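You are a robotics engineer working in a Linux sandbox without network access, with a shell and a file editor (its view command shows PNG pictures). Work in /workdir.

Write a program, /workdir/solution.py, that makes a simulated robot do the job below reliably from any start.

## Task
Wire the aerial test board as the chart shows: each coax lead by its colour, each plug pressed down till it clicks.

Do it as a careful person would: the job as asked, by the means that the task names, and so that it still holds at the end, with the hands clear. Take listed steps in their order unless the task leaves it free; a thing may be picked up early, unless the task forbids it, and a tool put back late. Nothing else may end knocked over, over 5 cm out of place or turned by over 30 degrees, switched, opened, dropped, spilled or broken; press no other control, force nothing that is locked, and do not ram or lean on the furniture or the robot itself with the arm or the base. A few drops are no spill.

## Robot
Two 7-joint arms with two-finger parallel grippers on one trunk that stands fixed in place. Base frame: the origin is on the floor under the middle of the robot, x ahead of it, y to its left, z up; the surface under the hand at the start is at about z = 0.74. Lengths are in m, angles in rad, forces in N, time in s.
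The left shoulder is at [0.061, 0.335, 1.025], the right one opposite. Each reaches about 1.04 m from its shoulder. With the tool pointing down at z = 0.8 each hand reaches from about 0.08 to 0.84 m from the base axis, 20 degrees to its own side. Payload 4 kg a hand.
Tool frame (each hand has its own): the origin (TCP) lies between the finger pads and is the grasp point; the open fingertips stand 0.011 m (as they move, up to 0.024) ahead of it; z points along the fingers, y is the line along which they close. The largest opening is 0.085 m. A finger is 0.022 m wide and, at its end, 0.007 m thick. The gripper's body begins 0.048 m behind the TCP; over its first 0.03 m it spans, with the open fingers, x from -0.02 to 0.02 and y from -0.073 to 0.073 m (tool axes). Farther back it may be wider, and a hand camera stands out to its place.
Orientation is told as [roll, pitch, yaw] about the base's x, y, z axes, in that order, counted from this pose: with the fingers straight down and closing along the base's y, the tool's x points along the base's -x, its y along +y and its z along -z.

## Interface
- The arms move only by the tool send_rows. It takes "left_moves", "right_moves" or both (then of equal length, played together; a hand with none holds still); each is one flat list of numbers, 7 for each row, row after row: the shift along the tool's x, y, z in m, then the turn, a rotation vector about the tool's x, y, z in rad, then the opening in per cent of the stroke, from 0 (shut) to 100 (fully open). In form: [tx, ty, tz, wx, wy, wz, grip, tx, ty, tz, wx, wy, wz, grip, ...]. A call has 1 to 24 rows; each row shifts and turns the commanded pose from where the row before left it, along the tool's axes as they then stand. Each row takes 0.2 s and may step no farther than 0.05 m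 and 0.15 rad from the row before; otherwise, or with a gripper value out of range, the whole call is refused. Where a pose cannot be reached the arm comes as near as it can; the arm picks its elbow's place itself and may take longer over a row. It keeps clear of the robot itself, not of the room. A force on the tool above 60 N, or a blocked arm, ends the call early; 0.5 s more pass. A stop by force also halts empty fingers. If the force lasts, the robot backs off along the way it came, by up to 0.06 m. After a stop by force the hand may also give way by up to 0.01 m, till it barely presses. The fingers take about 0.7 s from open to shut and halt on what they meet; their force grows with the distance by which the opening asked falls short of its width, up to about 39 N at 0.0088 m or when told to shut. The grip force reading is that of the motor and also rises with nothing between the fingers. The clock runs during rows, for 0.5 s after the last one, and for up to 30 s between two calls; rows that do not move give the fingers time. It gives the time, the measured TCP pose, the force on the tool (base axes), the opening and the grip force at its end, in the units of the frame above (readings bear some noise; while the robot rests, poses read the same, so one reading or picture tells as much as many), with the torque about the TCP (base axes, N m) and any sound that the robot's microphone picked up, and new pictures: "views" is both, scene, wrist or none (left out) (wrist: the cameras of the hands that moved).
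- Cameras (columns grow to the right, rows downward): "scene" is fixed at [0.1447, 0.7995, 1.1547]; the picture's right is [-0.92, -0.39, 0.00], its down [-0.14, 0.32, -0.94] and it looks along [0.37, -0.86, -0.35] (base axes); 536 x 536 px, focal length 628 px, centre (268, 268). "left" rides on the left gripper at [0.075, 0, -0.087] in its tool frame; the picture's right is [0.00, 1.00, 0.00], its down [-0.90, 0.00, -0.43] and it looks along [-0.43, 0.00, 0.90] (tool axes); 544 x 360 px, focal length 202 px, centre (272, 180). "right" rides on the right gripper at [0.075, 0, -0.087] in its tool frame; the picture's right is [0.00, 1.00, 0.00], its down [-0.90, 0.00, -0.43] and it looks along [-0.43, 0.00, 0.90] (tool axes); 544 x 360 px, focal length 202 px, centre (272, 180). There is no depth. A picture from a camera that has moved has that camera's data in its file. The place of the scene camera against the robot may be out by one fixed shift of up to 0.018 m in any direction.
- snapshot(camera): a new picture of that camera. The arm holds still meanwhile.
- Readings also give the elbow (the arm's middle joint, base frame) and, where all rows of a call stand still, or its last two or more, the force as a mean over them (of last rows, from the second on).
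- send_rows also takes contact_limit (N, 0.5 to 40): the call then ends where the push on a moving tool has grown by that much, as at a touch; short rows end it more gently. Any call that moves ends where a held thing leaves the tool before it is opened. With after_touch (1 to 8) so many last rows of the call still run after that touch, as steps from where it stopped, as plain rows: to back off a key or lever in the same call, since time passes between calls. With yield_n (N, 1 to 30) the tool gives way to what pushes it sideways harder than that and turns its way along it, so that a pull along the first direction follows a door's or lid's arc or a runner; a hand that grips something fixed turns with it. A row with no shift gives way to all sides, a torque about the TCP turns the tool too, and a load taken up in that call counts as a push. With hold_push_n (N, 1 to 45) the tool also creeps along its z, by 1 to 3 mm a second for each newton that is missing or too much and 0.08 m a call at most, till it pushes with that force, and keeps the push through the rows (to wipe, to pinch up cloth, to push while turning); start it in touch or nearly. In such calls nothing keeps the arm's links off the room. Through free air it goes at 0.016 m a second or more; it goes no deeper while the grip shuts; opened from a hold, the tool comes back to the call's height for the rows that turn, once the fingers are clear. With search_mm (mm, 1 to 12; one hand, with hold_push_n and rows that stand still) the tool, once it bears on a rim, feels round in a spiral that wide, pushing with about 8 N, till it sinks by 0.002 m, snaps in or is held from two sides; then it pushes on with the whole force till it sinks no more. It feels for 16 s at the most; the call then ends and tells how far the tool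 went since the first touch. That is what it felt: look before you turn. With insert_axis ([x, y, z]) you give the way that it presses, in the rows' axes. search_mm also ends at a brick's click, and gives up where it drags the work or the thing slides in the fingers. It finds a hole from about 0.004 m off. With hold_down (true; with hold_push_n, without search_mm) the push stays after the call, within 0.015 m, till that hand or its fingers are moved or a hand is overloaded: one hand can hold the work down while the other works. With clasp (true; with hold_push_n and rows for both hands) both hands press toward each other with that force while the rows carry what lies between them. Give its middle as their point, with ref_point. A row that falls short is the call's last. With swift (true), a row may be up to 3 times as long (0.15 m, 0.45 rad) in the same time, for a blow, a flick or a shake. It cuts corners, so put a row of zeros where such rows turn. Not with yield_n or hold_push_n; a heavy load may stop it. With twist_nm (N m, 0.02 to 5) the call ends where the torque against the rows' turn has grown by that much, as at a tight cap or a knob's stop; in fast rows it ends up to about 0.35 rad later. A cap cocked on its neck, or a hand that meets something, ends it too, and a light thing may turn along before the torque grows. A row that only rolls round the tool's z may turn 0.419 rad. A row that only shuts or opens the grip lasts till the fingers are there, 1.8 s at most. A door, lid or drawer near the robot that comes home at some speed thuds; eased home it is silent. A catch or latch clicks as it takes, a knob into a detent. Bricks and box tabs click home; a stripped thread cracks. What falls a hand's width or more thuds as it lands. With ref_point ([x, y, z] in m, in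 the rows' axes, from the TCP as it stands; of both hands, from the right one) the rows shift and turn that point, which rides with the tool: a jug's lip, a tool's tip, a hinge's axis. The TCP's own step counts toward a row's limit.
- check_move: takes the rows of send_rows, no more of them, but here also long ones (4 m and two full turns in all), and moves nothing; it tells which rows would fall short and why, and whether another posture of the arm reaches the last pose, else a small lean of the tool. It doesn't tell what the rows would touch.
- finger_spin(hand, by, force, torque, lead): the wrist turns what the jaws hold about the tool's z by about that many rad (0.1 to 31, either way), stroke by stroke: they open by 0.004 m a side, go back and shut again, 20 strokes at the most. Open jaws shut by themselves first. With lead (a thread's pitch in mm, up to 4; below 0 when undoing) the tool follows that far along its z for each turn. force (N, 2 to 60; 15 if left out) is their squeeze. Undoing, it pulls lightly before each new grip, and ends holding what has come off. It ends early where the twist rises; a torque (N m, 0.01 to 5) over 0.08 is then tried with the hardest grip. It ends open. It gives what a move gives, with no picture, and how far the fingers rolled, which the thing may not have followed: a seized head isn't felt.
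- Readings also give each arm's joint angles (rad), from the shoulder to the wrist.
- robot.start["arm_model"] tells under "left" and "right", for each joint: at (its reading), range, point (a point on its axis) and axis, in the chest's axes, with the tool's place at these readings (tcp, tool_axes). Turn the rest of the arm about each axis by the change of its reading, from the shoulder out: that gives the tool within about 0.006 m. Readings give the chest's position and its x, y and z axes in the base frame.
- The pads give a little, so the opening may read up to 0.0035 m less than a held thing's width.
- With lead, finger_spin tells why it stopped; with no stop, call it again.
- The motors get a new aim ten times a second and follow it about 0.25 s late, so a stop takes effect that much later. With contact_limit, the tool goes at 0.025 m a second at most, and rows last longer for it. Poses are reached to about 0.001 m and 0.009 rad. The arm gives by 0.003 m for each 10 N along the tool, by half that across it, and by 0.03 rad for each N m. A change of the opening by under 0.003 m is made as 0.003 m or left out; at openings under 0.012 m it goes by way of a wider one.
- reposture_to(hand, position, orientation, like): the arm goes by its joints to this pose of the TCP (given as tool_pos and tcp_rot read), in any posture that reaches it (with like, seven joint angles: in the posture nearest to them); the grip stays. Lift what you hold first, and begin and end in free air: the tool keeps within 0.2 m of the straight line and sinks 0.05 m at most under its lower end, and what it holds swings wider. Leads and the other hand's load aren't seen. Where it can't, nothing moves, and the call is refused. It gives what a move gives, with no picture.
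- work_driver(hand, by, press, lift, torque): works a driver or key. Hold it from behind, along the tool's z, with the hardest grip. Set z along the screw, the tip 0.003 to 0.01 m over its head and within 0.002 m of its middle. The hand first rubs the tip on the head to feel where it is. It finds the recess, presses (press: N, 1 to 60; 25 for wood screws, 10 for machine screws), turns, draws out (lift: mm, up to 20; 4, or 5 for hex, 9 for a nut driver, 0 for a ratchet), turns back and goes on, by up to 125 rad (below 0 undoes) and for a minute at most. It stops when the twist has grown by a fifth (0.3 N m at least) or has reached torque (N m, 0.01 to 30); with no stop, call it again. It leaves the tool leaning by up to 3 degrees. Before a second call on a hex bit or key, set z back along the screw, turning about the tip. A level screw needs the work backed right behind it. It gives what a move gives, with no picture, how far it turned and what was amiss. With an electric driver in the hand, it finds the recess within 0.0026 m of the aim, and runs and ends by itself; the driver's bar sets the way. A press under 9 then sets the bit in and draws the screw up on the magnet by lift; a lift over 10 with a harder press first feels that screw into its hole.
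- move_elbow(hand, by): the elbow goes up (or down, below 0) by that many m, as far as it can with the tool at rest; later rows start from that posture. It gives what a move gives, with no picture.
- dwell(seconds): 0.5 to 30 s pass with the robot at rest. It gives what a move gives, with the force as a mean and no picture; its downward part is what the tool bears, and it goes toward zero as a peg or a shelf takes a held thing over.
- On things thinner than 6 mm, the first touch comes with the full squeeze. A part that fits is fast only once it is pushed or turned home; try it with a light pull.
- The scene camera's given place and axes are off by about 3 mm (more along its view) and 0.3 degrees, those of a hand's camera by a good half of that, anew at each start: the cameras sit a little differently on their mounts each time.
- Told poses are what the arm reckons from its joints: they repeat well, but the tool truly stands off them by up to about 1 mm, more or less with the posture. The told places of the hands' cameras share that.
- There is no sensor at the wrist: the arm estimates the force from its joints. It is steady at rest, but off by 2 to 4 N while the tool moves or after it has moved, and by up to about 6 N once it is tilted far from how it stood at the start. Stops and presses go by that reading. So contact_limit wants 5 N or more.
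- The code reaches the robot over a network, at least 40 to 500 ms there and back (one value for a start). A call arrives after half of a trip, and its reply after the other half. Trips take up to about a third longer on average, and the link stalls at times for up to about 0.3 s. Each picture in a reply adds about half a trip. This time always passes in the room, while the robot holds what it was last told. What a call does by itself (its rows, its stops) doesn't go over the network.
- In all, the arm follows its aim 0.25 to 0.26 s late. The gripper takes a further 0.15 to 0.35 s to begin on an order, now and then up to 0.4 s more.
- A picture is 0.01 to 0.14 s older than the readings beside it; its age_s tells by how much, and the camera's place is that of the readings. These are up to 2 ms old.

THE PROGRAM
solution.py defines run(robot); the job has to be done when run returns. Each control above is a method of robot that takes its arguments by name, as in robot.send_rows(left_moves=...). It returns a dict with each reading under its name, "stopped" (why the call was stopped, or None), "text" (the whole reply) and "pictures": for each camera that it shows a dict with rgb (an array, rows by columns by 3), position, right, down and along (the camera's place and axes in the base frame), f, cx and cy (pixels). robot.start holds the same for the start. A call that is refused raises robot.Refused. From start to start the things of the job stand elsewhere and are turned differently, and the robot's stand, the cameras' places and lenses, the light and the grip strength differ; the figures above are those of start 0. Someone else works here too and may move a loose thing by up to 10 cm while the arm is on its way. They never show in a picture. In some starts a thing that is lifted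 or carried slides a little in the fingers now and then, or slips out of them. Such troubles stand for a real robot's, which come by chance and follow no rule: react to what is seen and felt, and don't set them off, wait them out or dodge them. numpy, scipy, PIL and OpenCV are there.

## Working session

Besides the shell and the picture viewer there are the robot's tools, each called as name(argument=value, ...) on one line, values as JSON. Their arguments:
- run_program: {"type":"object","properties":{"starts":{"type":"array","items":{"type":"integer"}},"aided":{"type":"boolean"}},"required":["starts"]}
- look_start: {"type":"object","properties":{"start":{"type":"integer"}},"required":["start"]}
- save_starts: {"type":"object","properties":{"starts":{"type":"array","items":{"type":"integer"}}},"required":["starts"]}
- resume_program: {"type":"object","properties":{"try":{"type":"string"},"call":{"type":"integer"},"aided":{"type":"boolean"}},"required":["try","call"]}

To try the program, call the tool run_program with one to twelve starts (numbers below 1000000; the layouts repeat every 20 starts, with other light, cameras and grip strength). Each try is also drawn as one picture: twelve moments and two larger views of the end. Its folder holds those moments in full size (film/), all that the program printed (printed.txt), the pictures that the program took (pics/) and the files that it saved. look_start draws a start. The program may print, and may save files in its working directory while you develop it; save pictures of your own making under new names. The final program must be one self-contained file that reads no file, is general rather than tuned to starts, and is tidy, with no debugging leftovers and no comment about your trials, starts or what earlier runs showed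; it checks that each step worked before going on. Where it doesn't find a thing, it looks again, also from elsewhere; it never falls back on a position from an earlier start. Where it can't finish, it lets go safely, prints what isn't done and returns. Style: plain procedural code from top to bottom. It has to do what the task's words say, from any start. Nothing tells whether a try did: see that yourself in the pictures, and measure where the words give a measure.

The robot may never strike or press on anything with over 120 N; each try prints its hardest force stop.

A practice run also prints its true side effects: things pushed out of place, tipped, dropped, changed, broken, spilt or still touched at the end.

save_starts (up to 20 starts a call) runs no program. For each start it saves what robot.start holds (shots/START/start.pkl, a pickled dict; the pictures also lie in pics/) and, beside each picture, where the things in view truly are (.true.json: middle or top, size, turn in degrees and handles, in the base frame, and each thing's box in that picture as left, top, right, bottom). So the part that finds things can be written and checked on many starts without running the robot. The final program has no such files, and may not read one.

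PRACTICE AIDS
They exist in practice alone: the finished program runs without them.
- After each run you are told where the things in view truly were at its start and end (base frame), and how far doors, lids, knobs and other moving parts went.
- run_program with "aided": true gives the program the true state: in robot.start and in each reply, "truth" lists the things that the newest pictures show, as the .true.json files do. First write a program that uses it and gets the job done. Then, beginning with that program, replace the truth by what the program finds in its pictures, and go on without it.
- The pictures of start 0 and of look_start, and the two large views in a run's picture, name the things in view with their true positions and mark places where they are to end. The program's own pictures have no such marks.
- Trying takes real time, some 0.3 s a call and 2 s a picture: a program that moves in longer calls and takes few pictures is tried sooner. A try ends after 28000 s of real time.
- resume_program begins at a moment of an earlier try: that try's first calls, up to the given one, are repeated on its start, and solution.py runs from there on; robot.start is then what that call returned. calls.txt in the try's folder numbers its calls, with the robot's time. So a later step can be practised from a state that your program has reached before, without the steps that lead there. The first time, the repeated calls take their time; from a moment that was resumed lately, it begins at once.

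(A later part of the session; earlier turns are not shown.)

```bash
cd /workdir; cat src/c_arm.py
```

```text
# ---------------------------------------------------------------- the arms and the room around them

def arm_model(start, hand):
    """An arm as three links that stand in line when all its joints read zero."""
    model = start["arm_model"][hand]
    points = np.vstack([model["point"], model["tcp"]]) + start["chest position"]
    axes = unit(np.vstack([model["axis"], model["tool_axes"]]))
    for joint in reversed(range(7)):
        undo = turned(axes[joint], -model["at"][joint])
        points[joint + 1:] = points[joint] + (points[joint + 1:] - points[joint]) @ undo.T
        axes[joint + 1:] = axes[joint + 1:] @ undo.T
    upper, fore, last = np.diff(points[1::2, 2])
    return SimpleNamespace(shoulder=np.r_[points[0, :2], points[1, 2]], upper=upper, fore=fore, last=last,
                           signs=np.rint(axes[:7, 1] + axes[:7, 2]), limits=np.array(model["range"]),
                           tool=Rotation.from_matrix(axes[7:].T).as_matrix())


def arm_places(arm, postures):
    """Elbows, wrists, tool positions and tool axes for an array of postures."""
    angles = postures * arm.signs
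    upper = Rotation.from_euler("ZYZ", angles[:, :3]).as_matrix()
    fore = upper @ turned(LEFT, angles[:, 3])
    axes = fore @ Rotation.from_euler("ZYZ", angles[:, 4:]).as_matrix() @ arm.tool
    elbows = arm.shoulder + arm.upper * upper[..., 2]
    wrists = elbows + arm.fore * fore[..., 2]
    return elbows, wrists, wrists + arm.last * axes[..., 2], axes


def ball_joint_angles(turns):
    """Both sets of angles about z, y and z that make up each of the rotation matrices."""
    angles = np.stack([np.arctan2(turns[:, 1, 2], turns[:, 0, 2]), np.arccos(np.clip(turns[:, 2, 2], -1, 1)),
                       np.arctan2(turns[:, 2, 1], -turns[:, 2, 0])], 1)
    return angles, angles * [1, -1, 1] + [np.pi, 0, np.pi]


def arm_postures(arm, pose):
    """Postures that give a pose, whatever the joint limits, with the elbow at steps round its circle."""
    span = pose[0] - arm.last * pose[1][:, 2] - arm.shoulder
    cos = (span @ span - arm.upper ** 2 - arm.fore ** 2) / (2 * arm.upper * arm.fore)
    bend = np.arccos(np.clip(cos, -1, 1))
    lead = np.arctan2(arm.fore * np.sin(bend), arm.upper + arm.fore * np.cos(bend))
    along = unit(span)
    outward = turned(along, np.linspace(-1.9, 1.9, 39)) @ unit(UP - along * along[2])
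    x, z = np.sin(lead) * along - np.cos(lead) * outward, np.cos(lead) * along + np.sin(lead) * outward
    upper = np.stack([x, np.cross(z, x), z], -1)
    wrist = (upper @ turned(LEFT, bend)).transpose(0, 2, 1) @ pose[1] @ arm.tool.T
    return wrap(arm.signs * np.vstack([np.c_[first, np.full(len(first), bend), last]
                                       for first in ball_joint_angles(upper) for last in ball_joint_angles(wrist)]))


def finger_balls(gap):
    """The pads at an opening, as balls in the tool frame."""
    return np.array([(end * x, side * (gap / 2 + radius), z, radius) for end in (1, -1) for side in (1, -1)
                     for x, z, radius in ((0.0075, 0.0203, 0.0035), (0.006, 0.011, 0.005), (0.004, -0.002, 0.0075))])


def carried(balls, positions, axes):
    """Balls of the tool frame in the base frame, for one pose or an array of them."""
    centres = positions[..., None, :] + balls[:, :3] @ np.swapaxes(axes, -1, -2)
    return np.concatenate([centres, np.broadcast_to(balls[:, 3:], centres[..., :1].shape)], -1)


def link_balls(arm, postures):
    elbows, wrists = arm_places(arm, postures)[:2]
    centres = np.concatenate([np.linspace(elbows, arm.shoulder, 5, axis=1)[:, :2], np.linspace(elbows, wrists, 5, axis=1)[:, 1:4]], 1)
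    return np.concatenate([centres, np.full(centres[..., :1].shape, 0.06)], -1)


def arm_balls(arm, postures):
    """The whole arm with its open hand, for an array of postures."""
    hand = np.vstack([HAND_BALLS, finger_balls(STROKE), [(0, side * 0.055, -0.03, 0.02) for side in (1, -1)]])
    return np.concatenate([link_balls(arm, postures), carried(hand, *arm_places(arm, postures)[2:])], 1)


def ball_gaps(balls, others):
    """For each ball, the distance to the nearest of the others."""
    gaps = (cdist(balls[..., :3].reshape(-1, 3), others[:, :3]) - others[:, 3]).min(1, initial=1.0)
    return gaps.reshape(balls.shape[:-1]) - balls[..., 3]


def clearance(job, hand, balls):
    """For each set of balls, the least distance from anything solid; the other arm is at its rest."""
    u, v, z = np.moveaxis(from_base(job.board, balls[..., :3]), -1, 0)
    gaps = [z, BACK_WALL - u, v - RIGHT_WALL, np.maximum(LEFT_EDGE - v, z - 0.3)]
    for u0, u1, v0, v1, top in BOXES.values():
        gaps.append(np.sqrt((u - u.clip(u0, u1)) ** 2 + (v - v.clip(v0, v1)) ** 2 + (z - top).clip(0) ** 2))
    x, y, _ = np.moveaxis(from_base(job.chart, balls[..., :3]), -1, 0)
    gaps.append(np.max([z * np.sin(CHART_LEAN) - x * np.cos(CHART_LEAN), np.abs(y) - CHART_HALF_WIDTH,
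                        z - CHART_LENGTH * np.cos(CHART_LEAN)], 0))
    standing = [(*(socket_top(job, name) + height * UP), PLUG_RADIUS) for name in job.seated for height in (0.006, 0.02, 0.034)]
    others = np.vstack([TRUNK_BALLS, job.idle["left" if hand == "right" else "right"]] + standing)
    return np.minimum(np.min(gaps, 0) - balls[..., 3], ball_gaps(balls, others)).min(-1)


def cord_clearance(job, balls):
    """For each set of balls, the least distance from the arches that the cords of wired leads stand in."""
    arches = [np.zeros((0, 4))]
    for ends in job.wiring.values():
        if all(name in job.seated for name in ends):
            first, last = (socket_top(job, name) + 0.04 * UP for name in ends)
            angle = np.linspace(0, np.pi, 15)[:, None]
            centres = first + (last - first) * (1 - np.cos(angle)) / 2 + 0.105 * np.sin(angle) * UP
            arches.append(np.c_[centres, 0.003 + 0.017 * np.sin(angle)])
    return ball_gaps(balls, np.vstack(arches)).min(-1)


def free_postures(job, hand, stance):
    """The postures for a stance that keep off the joint limits and the room, and what each costs."""
    arm = job.arms[hand]
    postures = arm_postures(arm, pose_of(stance))
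    slack = np.minimum(postures - arm.limits[:, 0], arm.limits[:, 1] - postures).min(1)
    postures, slack = postures[slack > 0.1], slack[slack > 0.1]
    if len(postures) == 0:
        return postures, slack
    gaps = clearance(job, hand, link_balls(arm, postures))
    costs = ramp(slack, 0.45, 0.1) ** 2 + ramp(gaps, 0.12, 0.03) ** 2 + ramp(np.abs(postures[:, [1, 5]]), 0.35, 0).sum(1) ** 2
    return postures[gaps > 0.03], costs[gaps > 0.03]


def route_postures(job, hand, stances, unbroken):
    """The cheapest run of postures through the stances, with no leap in it; or None.

    If unbroken, the arm is at the first stance already; else it has yet to travel there."""
    layers, parents = [joints(job, hand)[None]], []
    totals = np.zeros(1)
    for stance in stances:
        postures, costs = free_postures(job, hand, stance)
        if len(postures) == 0:
            return None
        leaps = cdist(postures, layers[-1], "chebyshev")
        if parents or unbroken:
            sums = totals + cdist(postures, layers[-1], "sqeuclidean") * 4 + np.where(leaps > 0.6, np.inf, 0)
        else:
            sums = totals + leaps
        totals = sums.min(1) + 0.3 * costs
        if np.isinf(totals.min()):
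            return None
        layers.append(postures)
        parents.append(sums.argmin(1))
    index, run = totals.argmin(), []
    for postures, parent in zip(layers[::-1], parents[::-1]):
        run.append(postures[index])
        index = parent[index]
    return np.array(run[::-1])


# ---------------------------------------------------------------- moving

def joints(job, hand):
    return np.array(job.reply[hand + "_joint angles"])


def measured_pose(job, hand):
    return np.array(job.reply[hand + "_tool_pos"]), tool_axes(*job.reply[hand + "_tcp_rot"])


def listen(job, reply):
    """Count the clicks of plugs that go home and the pops of plugs that come out."""
    sounds = " ".join(line for line in reply["text"].splitlines() if line.startswith("heard"))
    job.clicks += sounds.count("snap")
    job.pops += sounds.count("pop")


def take_note(job, hand, reply, aim):
    """Keep a call's reply and the pose that the hand is now commanded to."""
    job.reply = reply
    job.aims[hand] = measured_pose(job, hand) if reply["stopped"] else aim
    listen(job, reply)


def move(job, hand, stance, gap, still=0, step=0.025, **options):
    """Go a short, straight way with the fingers asked to this gap, then stand for some rows."""
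    (position, axes), aim = job.aims[hand], pose_of(stance)
    shift, spin = aim[0] - position, turn_between(axes, aim[1])
    count = 1 + int(max(np.linalg.norm(shift) / step, np.linalg.norm(spin) / 0.12))
    rows = []
    for _ in range(count):
        rows.append([*(axes.T @ shift / count), *(spin / count), 100 * gap / STROKE])
        axes = axes @ Rotation.from_rotvec(spin / count).as_matrix()
    rows += [[0] * 6 + [100 * gap / STROKE]] * still
    for first in range(0, len(rows), 24):
        moves = {hand + "_moves": np.ravel(rows[first:first + 24]).tolist()}
        take_note(job, hand, job.robot.send_rows(**moves, **options), aim)
        if job.reply["stopped"]:
            return False
    return True


def set_fingers(job, hand, gap, rows=3):
    moves = {hand + "_moves": [0, 0, 0, 0, 0, 0, 100 * gap / STROKE] * rows}
    take_note(job, hand, job.robot.send_rows(**moves), job.aims[hand])
    return job.reply[hand + "_finger_gap"]


def swing(job, hand, pose, posture):
    """Go to a pose by the joints."""
    try:
        reply = job.robot.reposture_to(hand=hand, position=pose[0].tolist(), orientation=tool_angles(pose[1]).tolist(),
                                       like=posture.tolist())
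    except job.robot.Refused as refusal:
        raise RuntimeError(f"the {hand} arm refused a move: {refusal}")
    take_note(job, hand, reply, pose)
    if reply["stopped"]:
        raise RuntimeError(f"the {hand} arm was stopped: {reply['stopped']}")


def joint_line(start, end, step):
    return np.linspace(start, end, 2 + int(np.abs(end - start).max() / step))


def way_flaws(job, hand, way):
    """How much nearer than it should an empty hand comes to solid things, and to cords, on a way by the joints."""
    arm = job.arms[hand]
    line = np.vstack([joint_line(first, last, 0.05) for first, last in zip(way, way[1:])])
    balls, (elbows, _, positions, _) = arm_balls(arm, line), arm_places(arm, line)
    own = np.linalg.norm(np.linspace(arm.shoulder, elbows, 5) - positions, axis=2).min(0) - 0.15
    from_ends = cdist(positions, positions[[0, -1]])
    return [max(0, (np.minimum(0.035, (gaps[[0, -1]] - 0.005 + 0.1 * from_ends).min(1)) - gaps).max())
            for gaps in (np.minimum(clearance(job, hand, balls), own), cord_clearance(job, balls))]


def travel(job, hand, stance, posture):
    """Take an empty hand to a stance, round whatever is in the way."""
    arm, start = job.arms[hand], joints(job, hand)
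    dice = np.random.default_rng(0)
    ways = [np.array([start, posture])]
    for spread in np.linspace(0.1, 0.9, 500):
        way = np.linspace(start, posture, dice.integers(3, 5))
        way[1:-1] += dice.normal(0, spread, 7) + dice.normal(0, spread / 2, way[1:-1].shape)
        way[1:-1] = way[1:-1].clip(arm.limits[:, 0] + 0.15, arm.limits[:, 1] - 0.15)
        ways.append(way)
    best, least = None, np.inf
    for way in sorted(ways, key=lambda way: np.abs(np.diff(way, axis=0)).max(1).sum() + 0.3 * len(way)):
        solid, cords = way_flaws(job, hand, way)
        if solid < 0.01 and 3 * solid + cords < least:
            best, least = way, 3 * solid + cords
        if least == 0:
            break
    if best is None:
        raise RuntimeError(f"the {hand} arm has no free way")
    stops = np.vstack([joint_line(first, last, 1.1)[1:] for first, last in zip(best, best[1:])])
    for stop, position, axes in zip(stops[:-1], *arm_places(arm, stops)[2:]):
        swing(job, hand, (position, axes), stop)
    swing(job, hand, pose_of(stance), posture)


def go_to(job, hand, stance):
    postures, costs = free_postures(job, hand, stance)
    if len(postures) == 0:
        raise RuntimeError(f"the {hand} arm does not reach")
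    leaps = np.abs(postures - joints(job, hand))
    travel(job, hand, stance, postures[(leaps.max(1) + 0.2 * leaps.sum(1) + 1.5 * costs).argmin()])


def follow(job, hand, corners):
    """Carry the hand from the first corner, where it is, along the others, in as few swings as keep near them."""
    arm, stances = job.arms[hand], route(corners)
    postures = route_postures(job, hand, stances, True)
    if postures is None:
        raise RuntimeError(f"the {hand} arm cannot follow the way")
    marks = np.array([(0, 0, 0.02, 0), (0.08, 0, -0.1, 0), (0, 0.07, -0.07, 0)])
    track = np.array([carried(marks, *pose_of(stance)).ravel() for stance in route(corners, 0.006)])

    def keeps_near(posture):
        places = arm_places(arm, joint_line(joints(job, hand), posture, 0.05))[2:]
        strays = cdist(carried(marks, *places).reshape(len(places[0]), -1), track).min(1)
        return strays.max() < 0.035 and np.abs(posture - joints(job, hand)).max() < 1.2

    index = 0
    while index < len(stances) - 1:
        index += 1
        while index < len(stances) - 1 and keeps_near(postures[index + 1]):
            index += 1
        swing(job, hand, pose_of(stances[index]), postures[index])


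def rest(job, hand):
    """Bring a hand up to its own side, out of the other's way."""
    if np.linalg.norm(measured_pose(job, hand)[0] - REST[hand][:3]) > 0.01:
        go_to(job, hand, REST[hand])
    job.idle[hand] = arm_balls(job.arms[hand], joints(job, hand)[None])[0]


def take_turn(job, hand):
    rest(job, "left" if hand == "right" else "right")


def snapshot(job, hand):
    reply = job.robot.snapshot(camera=hand)
    listen(job, reply)
    return remounted(develop(reply["pictures"][hand]), job.mounts[hand])


def look(job, hand, eye, pitch=0.0, yaw=0.0):
    """A view from this place of the camera, or from above it where the hand has no room there."""
    take_turn(job, hand)
    for rise in (0, 0.03, 0.06, 0.1, 0.15):
        axes = tool_axes(0, pitch, yaw)
        stance = np.r_[eye + rise * UP - axes @ CAMERA, pitch, yaw]
        balls = carried(np.vstack([HAND_BALLS, finger_balls(STROKE)]), stance[:3], axes)
        if clearance(job, hand, balls) > 0.03 and cord_clearance(job, balls) > 0.01:
            break
    else:
        raise RuntimeError(f"the {hand} hand has no room to look")
    go_to(job, hand, stance)
    return snapshot(job, hand)
```

```bash
cd /workdir; cat src/d_job.py; cat dev.py; cat x1.py
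```

```text
# ---------------------------------------------------------------- finding the board, the chart and the plugs

def side_of(job, point):
    return "left" if point[1] > 0 else "right"


def find_board(job):
    """Find the board, then measure it and the cameras' mounts on its sockets."""
    views = [(hand, develop(job.robot.start["pictures"][hand])) for hand in HANDS]
    board, score = match_board([view for _, view in views])
    for eye in ((0.4, 0.05, 1.15), (0.4, -0.15, 1.15), (0.4, 0.25, 1.15)):
        if score < 0.55:
            hand = side_of(job, eye)
            views.append((hand, look(job, hand, np.array(eye))))
            board, score = match_board([views[-1][1]])
    if score < 0.55:
        raise RuntimeError("the board was not found")
    job.board, job.chart = board, np.r_[to_base(board, (0.2, 0, 0))[:2], board[2]]
    for hand in HANDS:
        for turn in (0, 1, -1, 0.5, -0.5):
            yaw = board[2] + 0.85 * turn
            views.append((hand, look(job, hand, to_base(board, (0.05, 0, 0.26)) - 0.03 * heading(yaw), 0, yaw)))
            if turn not in (0, 1):
                job.board, mounts, counts = fit_board(board, views)
                if counts[hand] >= 18:
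                    break
        if counts[hand] < 8:
            raise RuntimeError("the sockets were not found")
    job.mounts = mounts
    job.views = [remounted(view, mounts[hand]) for hand, view in views]


def read_chart(job):
    """Find where the chart stands and which sockets each lead joins."""
    middle = to_base(job.board, (0.25, 0, 0))
    for u, v, height in ((0.03, 0, 0.29), (0, -0.08, 0.33), (0, 0.08, 0.33), (0.07, 0, 0.26)):
        view = look(job, "right", to_base(job.board, (u, v, height)), -0.72, job.board[2])
        chart, score = match_chart([view], (*middle[:2], job.board[2]), (0.12, 0.25, 0.4))
        wiring = read_wiring(view, chart) if score > 0.5 else None
        if wiring:
            job.chart = chart
            job.wiring = {colour: sorted(ends, key=lambda name: (SOCKETS[name][0], -abs(SOCKETS[name][1])))
                          for colour, ends in wiring.items()}
            return
    raise RuntimeError("the chart could not be read")


def plug_spots(job, views, colour):
    """Places on the table where the views show something as thick as a plug in this colour, the newest first."""
    spots = []
    for view in views[::-1]:
        points = table_clutter(job, view, colour)
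        points = points[(points[:, 2] > 0.011) & (points[:, 2] < 0.03)]
        if len(points) > 12:
            spots.append(np.r_[np.median(points[:, :2], 0), TABLE])
    return spots


def survey(job, colour, hint):
    """Look for a lead's loose plugs, first where it is thought to be.  Returns them and the views."""
    bench = [to_base(job.board, (u, v, 0)) for u, v in ((0, 0.35), (0, -0.33), (-0.08, 0), (0.1, 0), (0.15, 0.4), (0.15, -0.35),
                                                       (-0.15, 0.3), (-0.15, -0.3))]
    spots, visited = hint + plug_spots(job, job.views, colour)[:2] + bench, []
    while spots and len(visited) < 10:
        spot = spots.pop(0)
        if any(np.linalg.norm(spot - other) < 0.05 for other in visited):
            continue
        visited.append(spot)
        u, v, _ = from_base(job.board, spot)
        middle = to_base(job.board, (max(u - 0.02, -0.13), np.clip(v, RIGHT_WALL + 0.19, LEFT_EDGE - 0.1), 0.27))
        hand = side_of(job, middle)
        views = [look(job, hand, middle + aside * LEFT) for aside in (0.055, -0.055)]
        job.views = job.views[-9:] + views
        plugs = find_plugs(job, views, colour)
        near = [plug for plug in plugs if np.linalg.norm((plug.middle - spot)[:2]) < 0.09]
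        if near:
            return near, views
        spots = [np.r_[plug.middle[:2], TABLE] for plug in plugs] + plug_spots(job, views, colour)[:1] + spots
    raise RuntimeError("no loose plug was found")


# ---------------------------------------------------------------- planning

def holding(lean, tip, dip, yaw):
    """The stance that puts a held plug's tip at a point, dipped by an angle and pointing against the yaw."""
    axis = plug_axis(yaw + np.pi, dip)
    corner = tip - GRIP_BACK * axis + GRIP_DEPTH * plug_axis(yaw + np.pi, dip + np.pi / 2)
    return np.r_[corner - tool_axes(0, lean - dip, yaw) @ FINGER_CORNER, lean - dip, yaw]


def grasp_stance(plug, lean):
    return holding(lean, plug.middle + PLUG_MIDDLE * plug.axis, -np.arcsin(plug.axis[2]), np.arctan2(-plug.axis[1], -plug.axis[0]))


def over_socket(job, name, lean, yaw, height, back=0.0):
    return holding(lean, socket_top(job, name) + height * UP - back * heading(yaw), np.pi / 2, yaw)


def stance_cost(job, hand, stance, gap):
    """How tight a stance is for the hand and the arm; infinite where it cannot be taken."""
    body, fingers = carried(HAND_BALLS, *pose_of(stance)), carried(finger_balls(gap), *pose_of(stance))
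    room = clearance(job, hand, body)
    if room < 0.003 or clearance(job, hand, fingers) < 0.0005:
        return np.inf
    costs = free_postures(job, hand, stance)[1]
    pressed = max(0, -cord_clearance(job, np.vstack([body, fingers])))
    return 2 * ramp(room, 0.025, 0.003) + 80 * pressed + costs.min(initial=np.inf) + ramp(len(costs), 16, 0)


def finger_room(plug, colour, clutter):
    """How far the table is free of leads beside the place where a plug is gripped."""
    room, ahead = 1.0, unit(plug.axis * [1, 1, 0])
    for other, points in clutter.items():
        offsets = points - (plug.middle - (GRIP_BACK - PLUG_MIDDLE) * plug.axis)
        along, beside = np.abs(offsets @ ahead), np.abs(offsets @ np.cross(UP, ahead))
        room = beside[(along < 0.011) & (beside > (0.013 if other == colour else 0.008))].min(initial=room)
    return room


def seat_costs(job, hand, lean, name):
    """What it costs to come to a socket with each of the yaws."""
    return np.array([stance_cost(job, hand, over_socket(job, name, lean, yaw, -PIN_LENGTH - 0.002), 0.03)
                     + stance_cost(job, hand, over_socket(job, name, lean, yaw, 0.035, 0.05), 0.015) / 2 for yaw in YAWS])


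def cord_costs(bearings):
    """What it costs, by yaw and bearing, that the cord has to leave the socket past the hand."""
    return 3 * ramp(-np.cos(np.subtract.outer(YAWS, bearings)), 0.3, 1)


def landing_costs(job, colour, clutter):
    """What it costs to set the second plug down at each of the bearings from the first socket, and to fetch it."""
    first, second = job.wiring[colour]
    foot = socket_top(job, first) * [1, 1, 0] + TABLE * UP
    others = np.vstack([points[:, :2] for other, points in clutter.items() if other != colour] + [(9, 9)])
    standing = np.array([socket_top(job, name)[:2] for name in job.seated] + [(9, 9)])
    later = SimpleNamespace(**{**vars(job), "seated": job.seated | {first}})
    seats = {(hand, lean): seat_costs(later, hand, lean, second) for hand in HANDS for lean in LEANS}
    costs = np.full(len(BEARINGS), np.inf)
    for index, bearing in enumerate(BEARINGS):
        way = foot + np.outer(np.linspace(0, LANDING_RADIUS, 26), heading(bearing))
        place = way[-8:]
        u, v, _ = from_base(job.board, place).T
        edge = min((u - FRONT_EDGE).min(), (LEFT_EDGE - v).min())
        plate = np.maximum(BOXES["plate"][0] - u, np.abs(v) - BOXES["plate"][3]).min()
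        if edge < 0.035 or plate < 0 or clearance(job, "left", np.c_[place + 0.05 * UP, np.zeros(8)]) < 0.049:
            continue
        plug = SimpleNamespace(middle=way[-5] + PLUG_RADIUS * UP, axis=heading(bearing))
        fetch = min(stance_cost(later, hand, grasp_stance(plug, lean), 0.03) + (seat + 0.5 * np.abs(wrap(YAWS - bearing - np.pi))).min()
                    for (hand, lean), seat in seats.items())
        costs[index] = (fetch + 3 * ramp(edge, 0.08, 0.035) + 2 * ramp(plate, 0.04, 0)
                        + 2 * ramp(cdist(place[:, :2], others).min(), 0.05, 0) + ramp(cdist(way[:, :2], standing).min(), 0.04, 0))
    return costs


def carry_corners(job, plan):
    """The way of a held plug from just over where it lay to just before its socket."""
    lean, grasp = plan.lean, grasp_stance(plan.plug, plan.lean)
    yaw = grasp[4] + wrap(plan.yaw - grasp[4])
    lifted, arrived = shifted(grasp, 0.04 * UP), over_socket(job, plan.socket, lean, yaw, 0.035, 0.05)
    if plan.landing is not None:
        raised = np.r_[plan.plug.middle[:2], TABLE + HANG_HEIGHT + 0.07, 0, grasp[4]]
        hanging = np.r_[plan.landing - HANG_AHEAD * heading(yaw) + HANG_HEIGHT * UP, 0, yaw]
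        return [lifted, raised, shifted(hanging, 0.07 * UP), shifted(hanging, -0.01 * UP),
                over_socket(job, plan.socket, lean, yaw, 0.075, 0.05), arrived]
    anchor = socket_top(job, plan.anchor)
    start, end = (unit((stance[:3] - anchor) * [1, 1, 0]) for stance in (lifted, arrived))
    past = anchor + (0.13 if start @ end > 0 else 0.09) * unit(start + end)
    return [lifted, np.r_[past[:2], TABLE + 0.14, 0, (grasp[4] + yaw) / 2], arrived]


def choose_plan(job, colour, plugs, clutter, chance):
    """Choose the plug, the hand, its lean, the side from which it comes to the socket and the other plug's place."""
    socket, other = sorted(job.wiring[colour], key=lambda name: name in job.seated)
    top = socket_top(job, socket)
    if other in job.seated:
        toward = socket_top(job, other) - top
        cords, landings = cord_costs(np.arctan2(toward[1], toward[0])), [None] * len(YAWS)
    else:
        table = cord_costs(BEARINGS) + landing_costs(job, colour, clutter) + [chance() for _ in BEARINGS]
        cords = table.min(1)
        landings = [np.r_[top[:2], TABLE] + LANDING_RADIUS * heading(bearing) for bearing in BEARINGS[table.argmin(1)]]
    options = []
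    for hand in HANDS:
        for lean in LEANS:
            seats = seat_costs(job, hand, lean, socket) + cords
            for plug in plugs:
                grasp, room = grasp_stance(plug, lean), finger_room(plug, colour, clutter)
                gap = np.clip(2 * (room - 0.009), 0.023, 0.032)
                cost = (stance_cost(job, hand, grasp, gap) + 4 * ramp(room, 0.024, 0.014) + 5 * (1 - plug.score)
                        + 2 * abs(plug.axis[2]) + chance())
                options += [SimpleNamespace(cost=cost + seat + 0.5 * abs(wrap(yaw - grasp[4])) + chance(), hand=hand, lean=lean,
                                            plug=plug, gap=gap, socket=socket, anchor=other, yaw=yaw, landing=landing)
                            for yaw, seat, landing in zip(YAWS, seats, landings) if np.isfinite(cost + seat)]
    for plan in sorted(options, key=lambda plan: plan.cost)[:60]:
        grasp, corners = grasp_stance(plan.plug, plan.lean), carry_corners(job, plan)
        body = np.array([carried(HAND_BALLS, *pose_of(stance)) for stance in route(corners)])
        if clearance(job, plan.hand, body).min() < 0.015:
            continue
        plan.hover = shifted(grasp, 0.07 * UP)
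        seat = over_socket(job, socket, plan.lean, corners[-1][4], -PIN_LENGTH)
        postures = route_postures(job, plan.hand, route([plan.hover, grasp] + corners + [seat], 0.04), False)
        if postures is not None:
            plan.posture = postures[0]
            return plan
    raise RuntimeError("no hand can bring the plug to its socket")


# ---------------------------------------------------------------- handling

def holds_plug(job, hand):
    return abs(job.reply[hand + "_finger_gap"] - 2 * PLUG_RADIUS) < 0.0015


def aimed_stance(job, hand):
    return np.r_[job.aims[hand][0], tool_angles(job.aims[hand][1])[1:]]


def let_go(job, hand, gap):
    """Open a little, draw back along the fingers and upward, then open wide."""
    set_fingers(job, hand, gap, 5)
    back = shifted(aimed_stance(job, hand), -0.045 * job.aims[hand][1][:, 2])
    move(job, hand, back, gap, step=0.015)
    move(job, hand, shifted(back, 0.06 * UP - 0.04 * job.aims[hand][1][:, 2]), gap)
    set_fingers(job, hand, STROKE)


def pick_up(job, colour, plan, views):
    """Hover over the plug, see that it still lies there, and grip it."""
    hand = plan.hand
    take_turn(job, hand)
    travel(job, hand, plan.hover, plan.posture)
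    views = views + [snapshot(job, hand)]
    job.views.append(views[-1])
    axis = plan.plug.axis
    plug = fit_plug(views, [lead_mask(view, colour) for view in views], plan.plug.middle,
                    [(np.arctan2(axis[1], axis[0]), -np.arcsin(axis[2]))])
    if not plug or plug.score < 0.6 or np.linalg.norm(plug.middle - plan.plug.middle) > 0.006:
        raise RuntimeError("the plug no longer lies where it was seen")
    plan.plug = plug
    grasp = grasp_stance(plug, plan.lean)
    move(job, hand, shifted(grasp, 0.02 * UP), plan.gap, still=4)
    if move(job, hand, grasp, plan.gap, contact_limit=10):
        set_fingers(job, hand, 0, 6)
    if not holds_plug(job, hand):
        let_go(job, hand, plan.gap)
        raise RuntimeError("the plug was not gripped cleanly")
    move(job, hand, shifted(grasp, 0.04 * UP), 0, step=0.012)


def press_home(job, plan):
    """Feel the held plug into its socket and push till it clicks."""
    hand, clicks = plan.hand, job.clicks
    for width in (3, 5, 7):
        if not holds_plug(job, hand):
            break
        move(job, hand, over_socket(job, plan.socket, plan.lean, plan.yaw, 0.02), 0, step=0.015)
        move(job, hand, over_socket(job, plan.socket, plan.lean, plan.yaw, 0.004), 0, step=0.008, contact_limit=8)
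        down = -UP @ job.aims[hand][1]
        reply = job.robot.send_rows(**{hand + "_moves": [0] * 70}, hold_push_n=30, search_mm=width, insert_axis=down.tolist())
        take_note(job, hand, reply, None)
        job.aims[hand] = measured_pose(job, hand)
        if job.clicks > clicks:
            return True
        move(job, hand, shifted(aimed_stance(job, hand), 0.02 * UP), 0, step=0.008)
    return False


def put_back(job, plan, corners):
    """Lay a held plug down where it was taken from."""
    here = aimed_stance(job, plan.hand)
    nearest = np.argmin([np.linalg.norm(corner[:3] - here[:3]) for corner in corners])
    here[4] = corners[nearest][4] + wrap(here[4] - corners[nearest][4])
    follow(job, plan.hand, [here] + corners[nearest::-1])
    move(job, plan.hand, shifted(corners[0], -0.037 * UP), 0, contact_limit=8)


def seat_one_plug(job, colour, chance):
    """Find a loose plug of a lead, bring it to a free socket of that lead and press it home."""
    plugs, views = survey(job, colour, job.hints.pop(colour, []))
    clutter = {other: table_clutter(job, views[1], other) for other in HUES}
    plan = choose_plan(job, colour, plugs, clutter, chance)
    pick_up(job, colour, plan, views)
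    corners = carry_corners(job, plan)
    try:
        follow(job, plan.hand, corners)
        if not press_home(job, plan):
            raise RuntimeError("the plug did not click")
        job.seated.add(plan.socket)
        if plan.landing is not None:
            job.hints[colour] = [plan.landing]
    except RuntimeError:
        if holds_plug(job, plan.hand):
            put_back(job, plan, corners)
        raise
    finally:
        let_go(job, plan.hand, 0.03)


def wire_lead(job, colour):
    dice = np.random.default_rng(0)
    failures = 0
    while failures < 5 and not job.seated.issuperset(job.wiring[colour]):
        try:
            seat_one_plug(job, colour, lambda: failures * dice.random())
        except RuntimeError as trouble:
            failures += 1
            print(f"{colour} lead: {trouble}")


def lead_order(job):
    """From right to left, first the leads to the back row, then those that arch over them along the front row."""
    places = {colour: np.array([SOCKETS[name] for name in ends]) for colour, ends in job.wiring.items()}
    return sorted(places, key=lambda colour: (-places[colour][:, 0].max(), places[colour][:, 1].min()))


def run(robot):
    job = SimpleNamespace(robot=robot, reply=robot.start, clicks=0, pops=0, seated=set(), wiring={}, hints={}, views=[],
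                          arms={hand: arm_model(robot.start, hand) for hand in HANDS},
                          mounts={hand: np.zeros(6) for hand in HANDS},
                          board=np.array([0.45, 0.0, 0.0]), chart=np.array([0.65, 0.0, 0.0]))
    job.aims = {hand: measured_pose(job, hand) for hand in HANDS}
    job.idle = {hand: arm_balls(job.arms[hand], joints(job, hand)[None])[0] for hand in HANDS}
    find_board(job)
    read_chart(job)
    for colour in lead_order(job):
        wire_lead(job, colour)
    for hand in HANDS:
        rest(job, hand)
    print("seated:", len(job.seated))


# ================================================================ DEV HOOKS
import time as _time, pickle as _pickle, traceback as _tb
np.set_printoptions(precision=4, suppress=True, linewidth=200)
_LOG = open('log.txt', 'w')
_S = SimpleNamespace(t=0, n=0, pic=0, job=None, plan=None, truth=[], t0=_time.time(), colour=None)
WATCH = False
def log(*a): print(f'[{_S.t:6.1f} #{_S.n}]', *a, file=_LOG, flush=True)
def _tp(colour):
    return [(np.array(t['centre']), t['yaw'] - 90, 90 - t['tilt']) for t in _S.truth if t['name'] == colour + ' coax plug']
def _fmt(p): return f'{p.middle} yaw {np.degrees(np.arctan2(p.axis[1], p.axis[0])):.0f} dip {-np.degrees(np.arcsin(p.axis[2])):.0f} score {p.score:.2f}'
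def _err(p, colour):
    T = _tp(colour)
    if not T: return ''
    c, y, d = min(T, key=lambda t: np.linalg.norm(t[0] - p.middle))
    return f' ERR {np.round((p.middle - c) * 1000, 1)} dyaw {np.degrees(wrap(np.arctan2(p.axis[1], p.axis[0]) - np.radians(y))):.0f} truedip {d}'
class _Proxy:
    def __init__(s, robot): s._r = robot; s.start = robot.start; s.Refused = robot.Refused
    def __getattr__(s, name):
        def call(**k):
            try: r = getattr(s._r, name)(**k)
            except s.Refused as e: log('REFUSED', name, e); raise
            _S.n += 1; _S.t = r.get('time_s', _S.t)
            if r.get('pictures'):
                _S.truth = r.get('truth', []); _S.pic += 1
            extra = [l for l in r['text'].split('\n') if l and not l.startswith(('left_', 'right_', 'chest', 'time_s'))]
            h = k.get('hand') or ('left' if 'left_moves' in k else 'right')
            if name == 'snapshot': log('   snap', k['camera'], 'pic', _S.pic, [l for l in extra if 'heard' in l])
            else:
                dq = np.abs(np.array(r[h + '_joint angles']) - k['like']).max() if 'like' in k else 0
                log('  ', name[:4], h[0], r[h + '_tool_pos'], np.degrees(r[h + '_tcp_rot']).round(), 'F', r[h + '_ft_force'], 'gap', r[h + '_finger_gap'], f'dq{dq:.2f}' if dq > .2 else '', ' | '.join(extra)[:230])
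            return r
        return call
def _wrapf(name, before=None, after=None):
    f = globals()[name]
    def g(*a, **k):
        if before: before(*a, **k)
        r = f(*a, **k)
        if after: after(r, *a, **k)
        return r
    globals()[name] = g
def _inhand(job, hand, cam):
    listen(job, job.robot.snapshot(camera=cam)); p, R = measured_pose(job, hand); plan = _S.plan
    st = grasp_stance(plan.plug, plan.lean); want = (plan.plug.middle - st[:3]) @ pose_of(st)[1]
    for c, y, d in _tp(_S.colour):
        if np.linalg.norm(c - p) < 0.04: log('INHAND off', np.round(((c - p) @ R - want) * 1000, 1), 'dip', d, 'want %.0f' % np.degrees(plan.lean - tool_angles(R)[1]))
        else: log('OTHER', c, 'rel', (c - p) @ turned(UP, tool_angles(R)[2]), 'yaw', y, 'dip', d)
def _a_board(r, job): _S.job = job; log('BOARD', job.board, job.mounts)
_wrapf('find_board', after=_a_board)
_wrapf('fit_board', after=lambda r, *a: log('fit_board', r[0], r[2]))
_wrapf('match_chart', after=lambda r, *a: log('match_chart', r, [t for t in _S.truth if 'chart' in t['name']]))
_wrapf('find_plugs', after=lambda r, job, v, c: [log('FOUND', c, _fmt(p) + _err(p, c)) for p in r] or log('FOUND none', c, _tp(c)))
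def _b_seat(job, colour, *a): _S.colour = colour; log('=== SEAT', colour, 'real %.0f' % (_time.time() - _S.t0))
_wrapf('seat_one_plug', before=_b_seat)
def _a_plan(p, job, *a):
    _S.plan = p
    log('PLAN', p.hand, p.socket, 'cost %.1f lean %.0f gyaw %.0f yaw %.0f gap %.3f' % (p.cost, *np.degrees([p.lean, p.hover[4], p.yaw]), p.gap), 'land', p.landing, 'plug', p.plug.middle)
_wrapf('choose_plan', after=_a_plan)
def _a_pick(r, job, c, plan, v):
    log('PICKED', _fmt(plan.plug) + _err(plan.plug, c))
    if WATCH: _inhand(job, plan.hand, plan.hand)
_wrapf('pick_up', after=_a_pick)
def _a_swing(r, job, hand, *a):
    if WATCH and holds_plug(job, hand): _inhand(job, hand, 'scene')
_wrapf('swing', after=_a_swing)
def _b_press(job, plan):
    if WATCH: _inhand(job, plan.hand, plan.hand)
_wrapf('press_home', before=_b_press, after=lambda r, job, plan: log('PRESSED', r, 'off', np.round((measured_pose(job, plan.hand)[0] - over_socket(job, plan.socket, plan.lean, plan.yaw, -PIN_LENGTH)[:3]) * 1000, 1)))
def _a_go(r, job, hand, gap):
    if WATCH: listen(job, job.robot.snapshot(camera='scene')); log('AFTER', _tp(_S.colour))
_wrapf('let_go', after=_a_go)
_print = print
def print(*a, **k):
    if not k: log('PRINT', *a)
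    _print(*a, **k)
_run = run
def run(robot):
    try: _run(_Proxy(robot))
    except Exception: log(_tb.format_exc()); raise
    finally: log('END real %.0f' % (_time.time() - _S.t0))
WATCH = True
_lo = lead_order
lead_order = lambda job: _lo(job)[:2]
def wire_lead(job, colour):
    for k in range(2): seat_one_plug(job, colour, lambda: 0)
```

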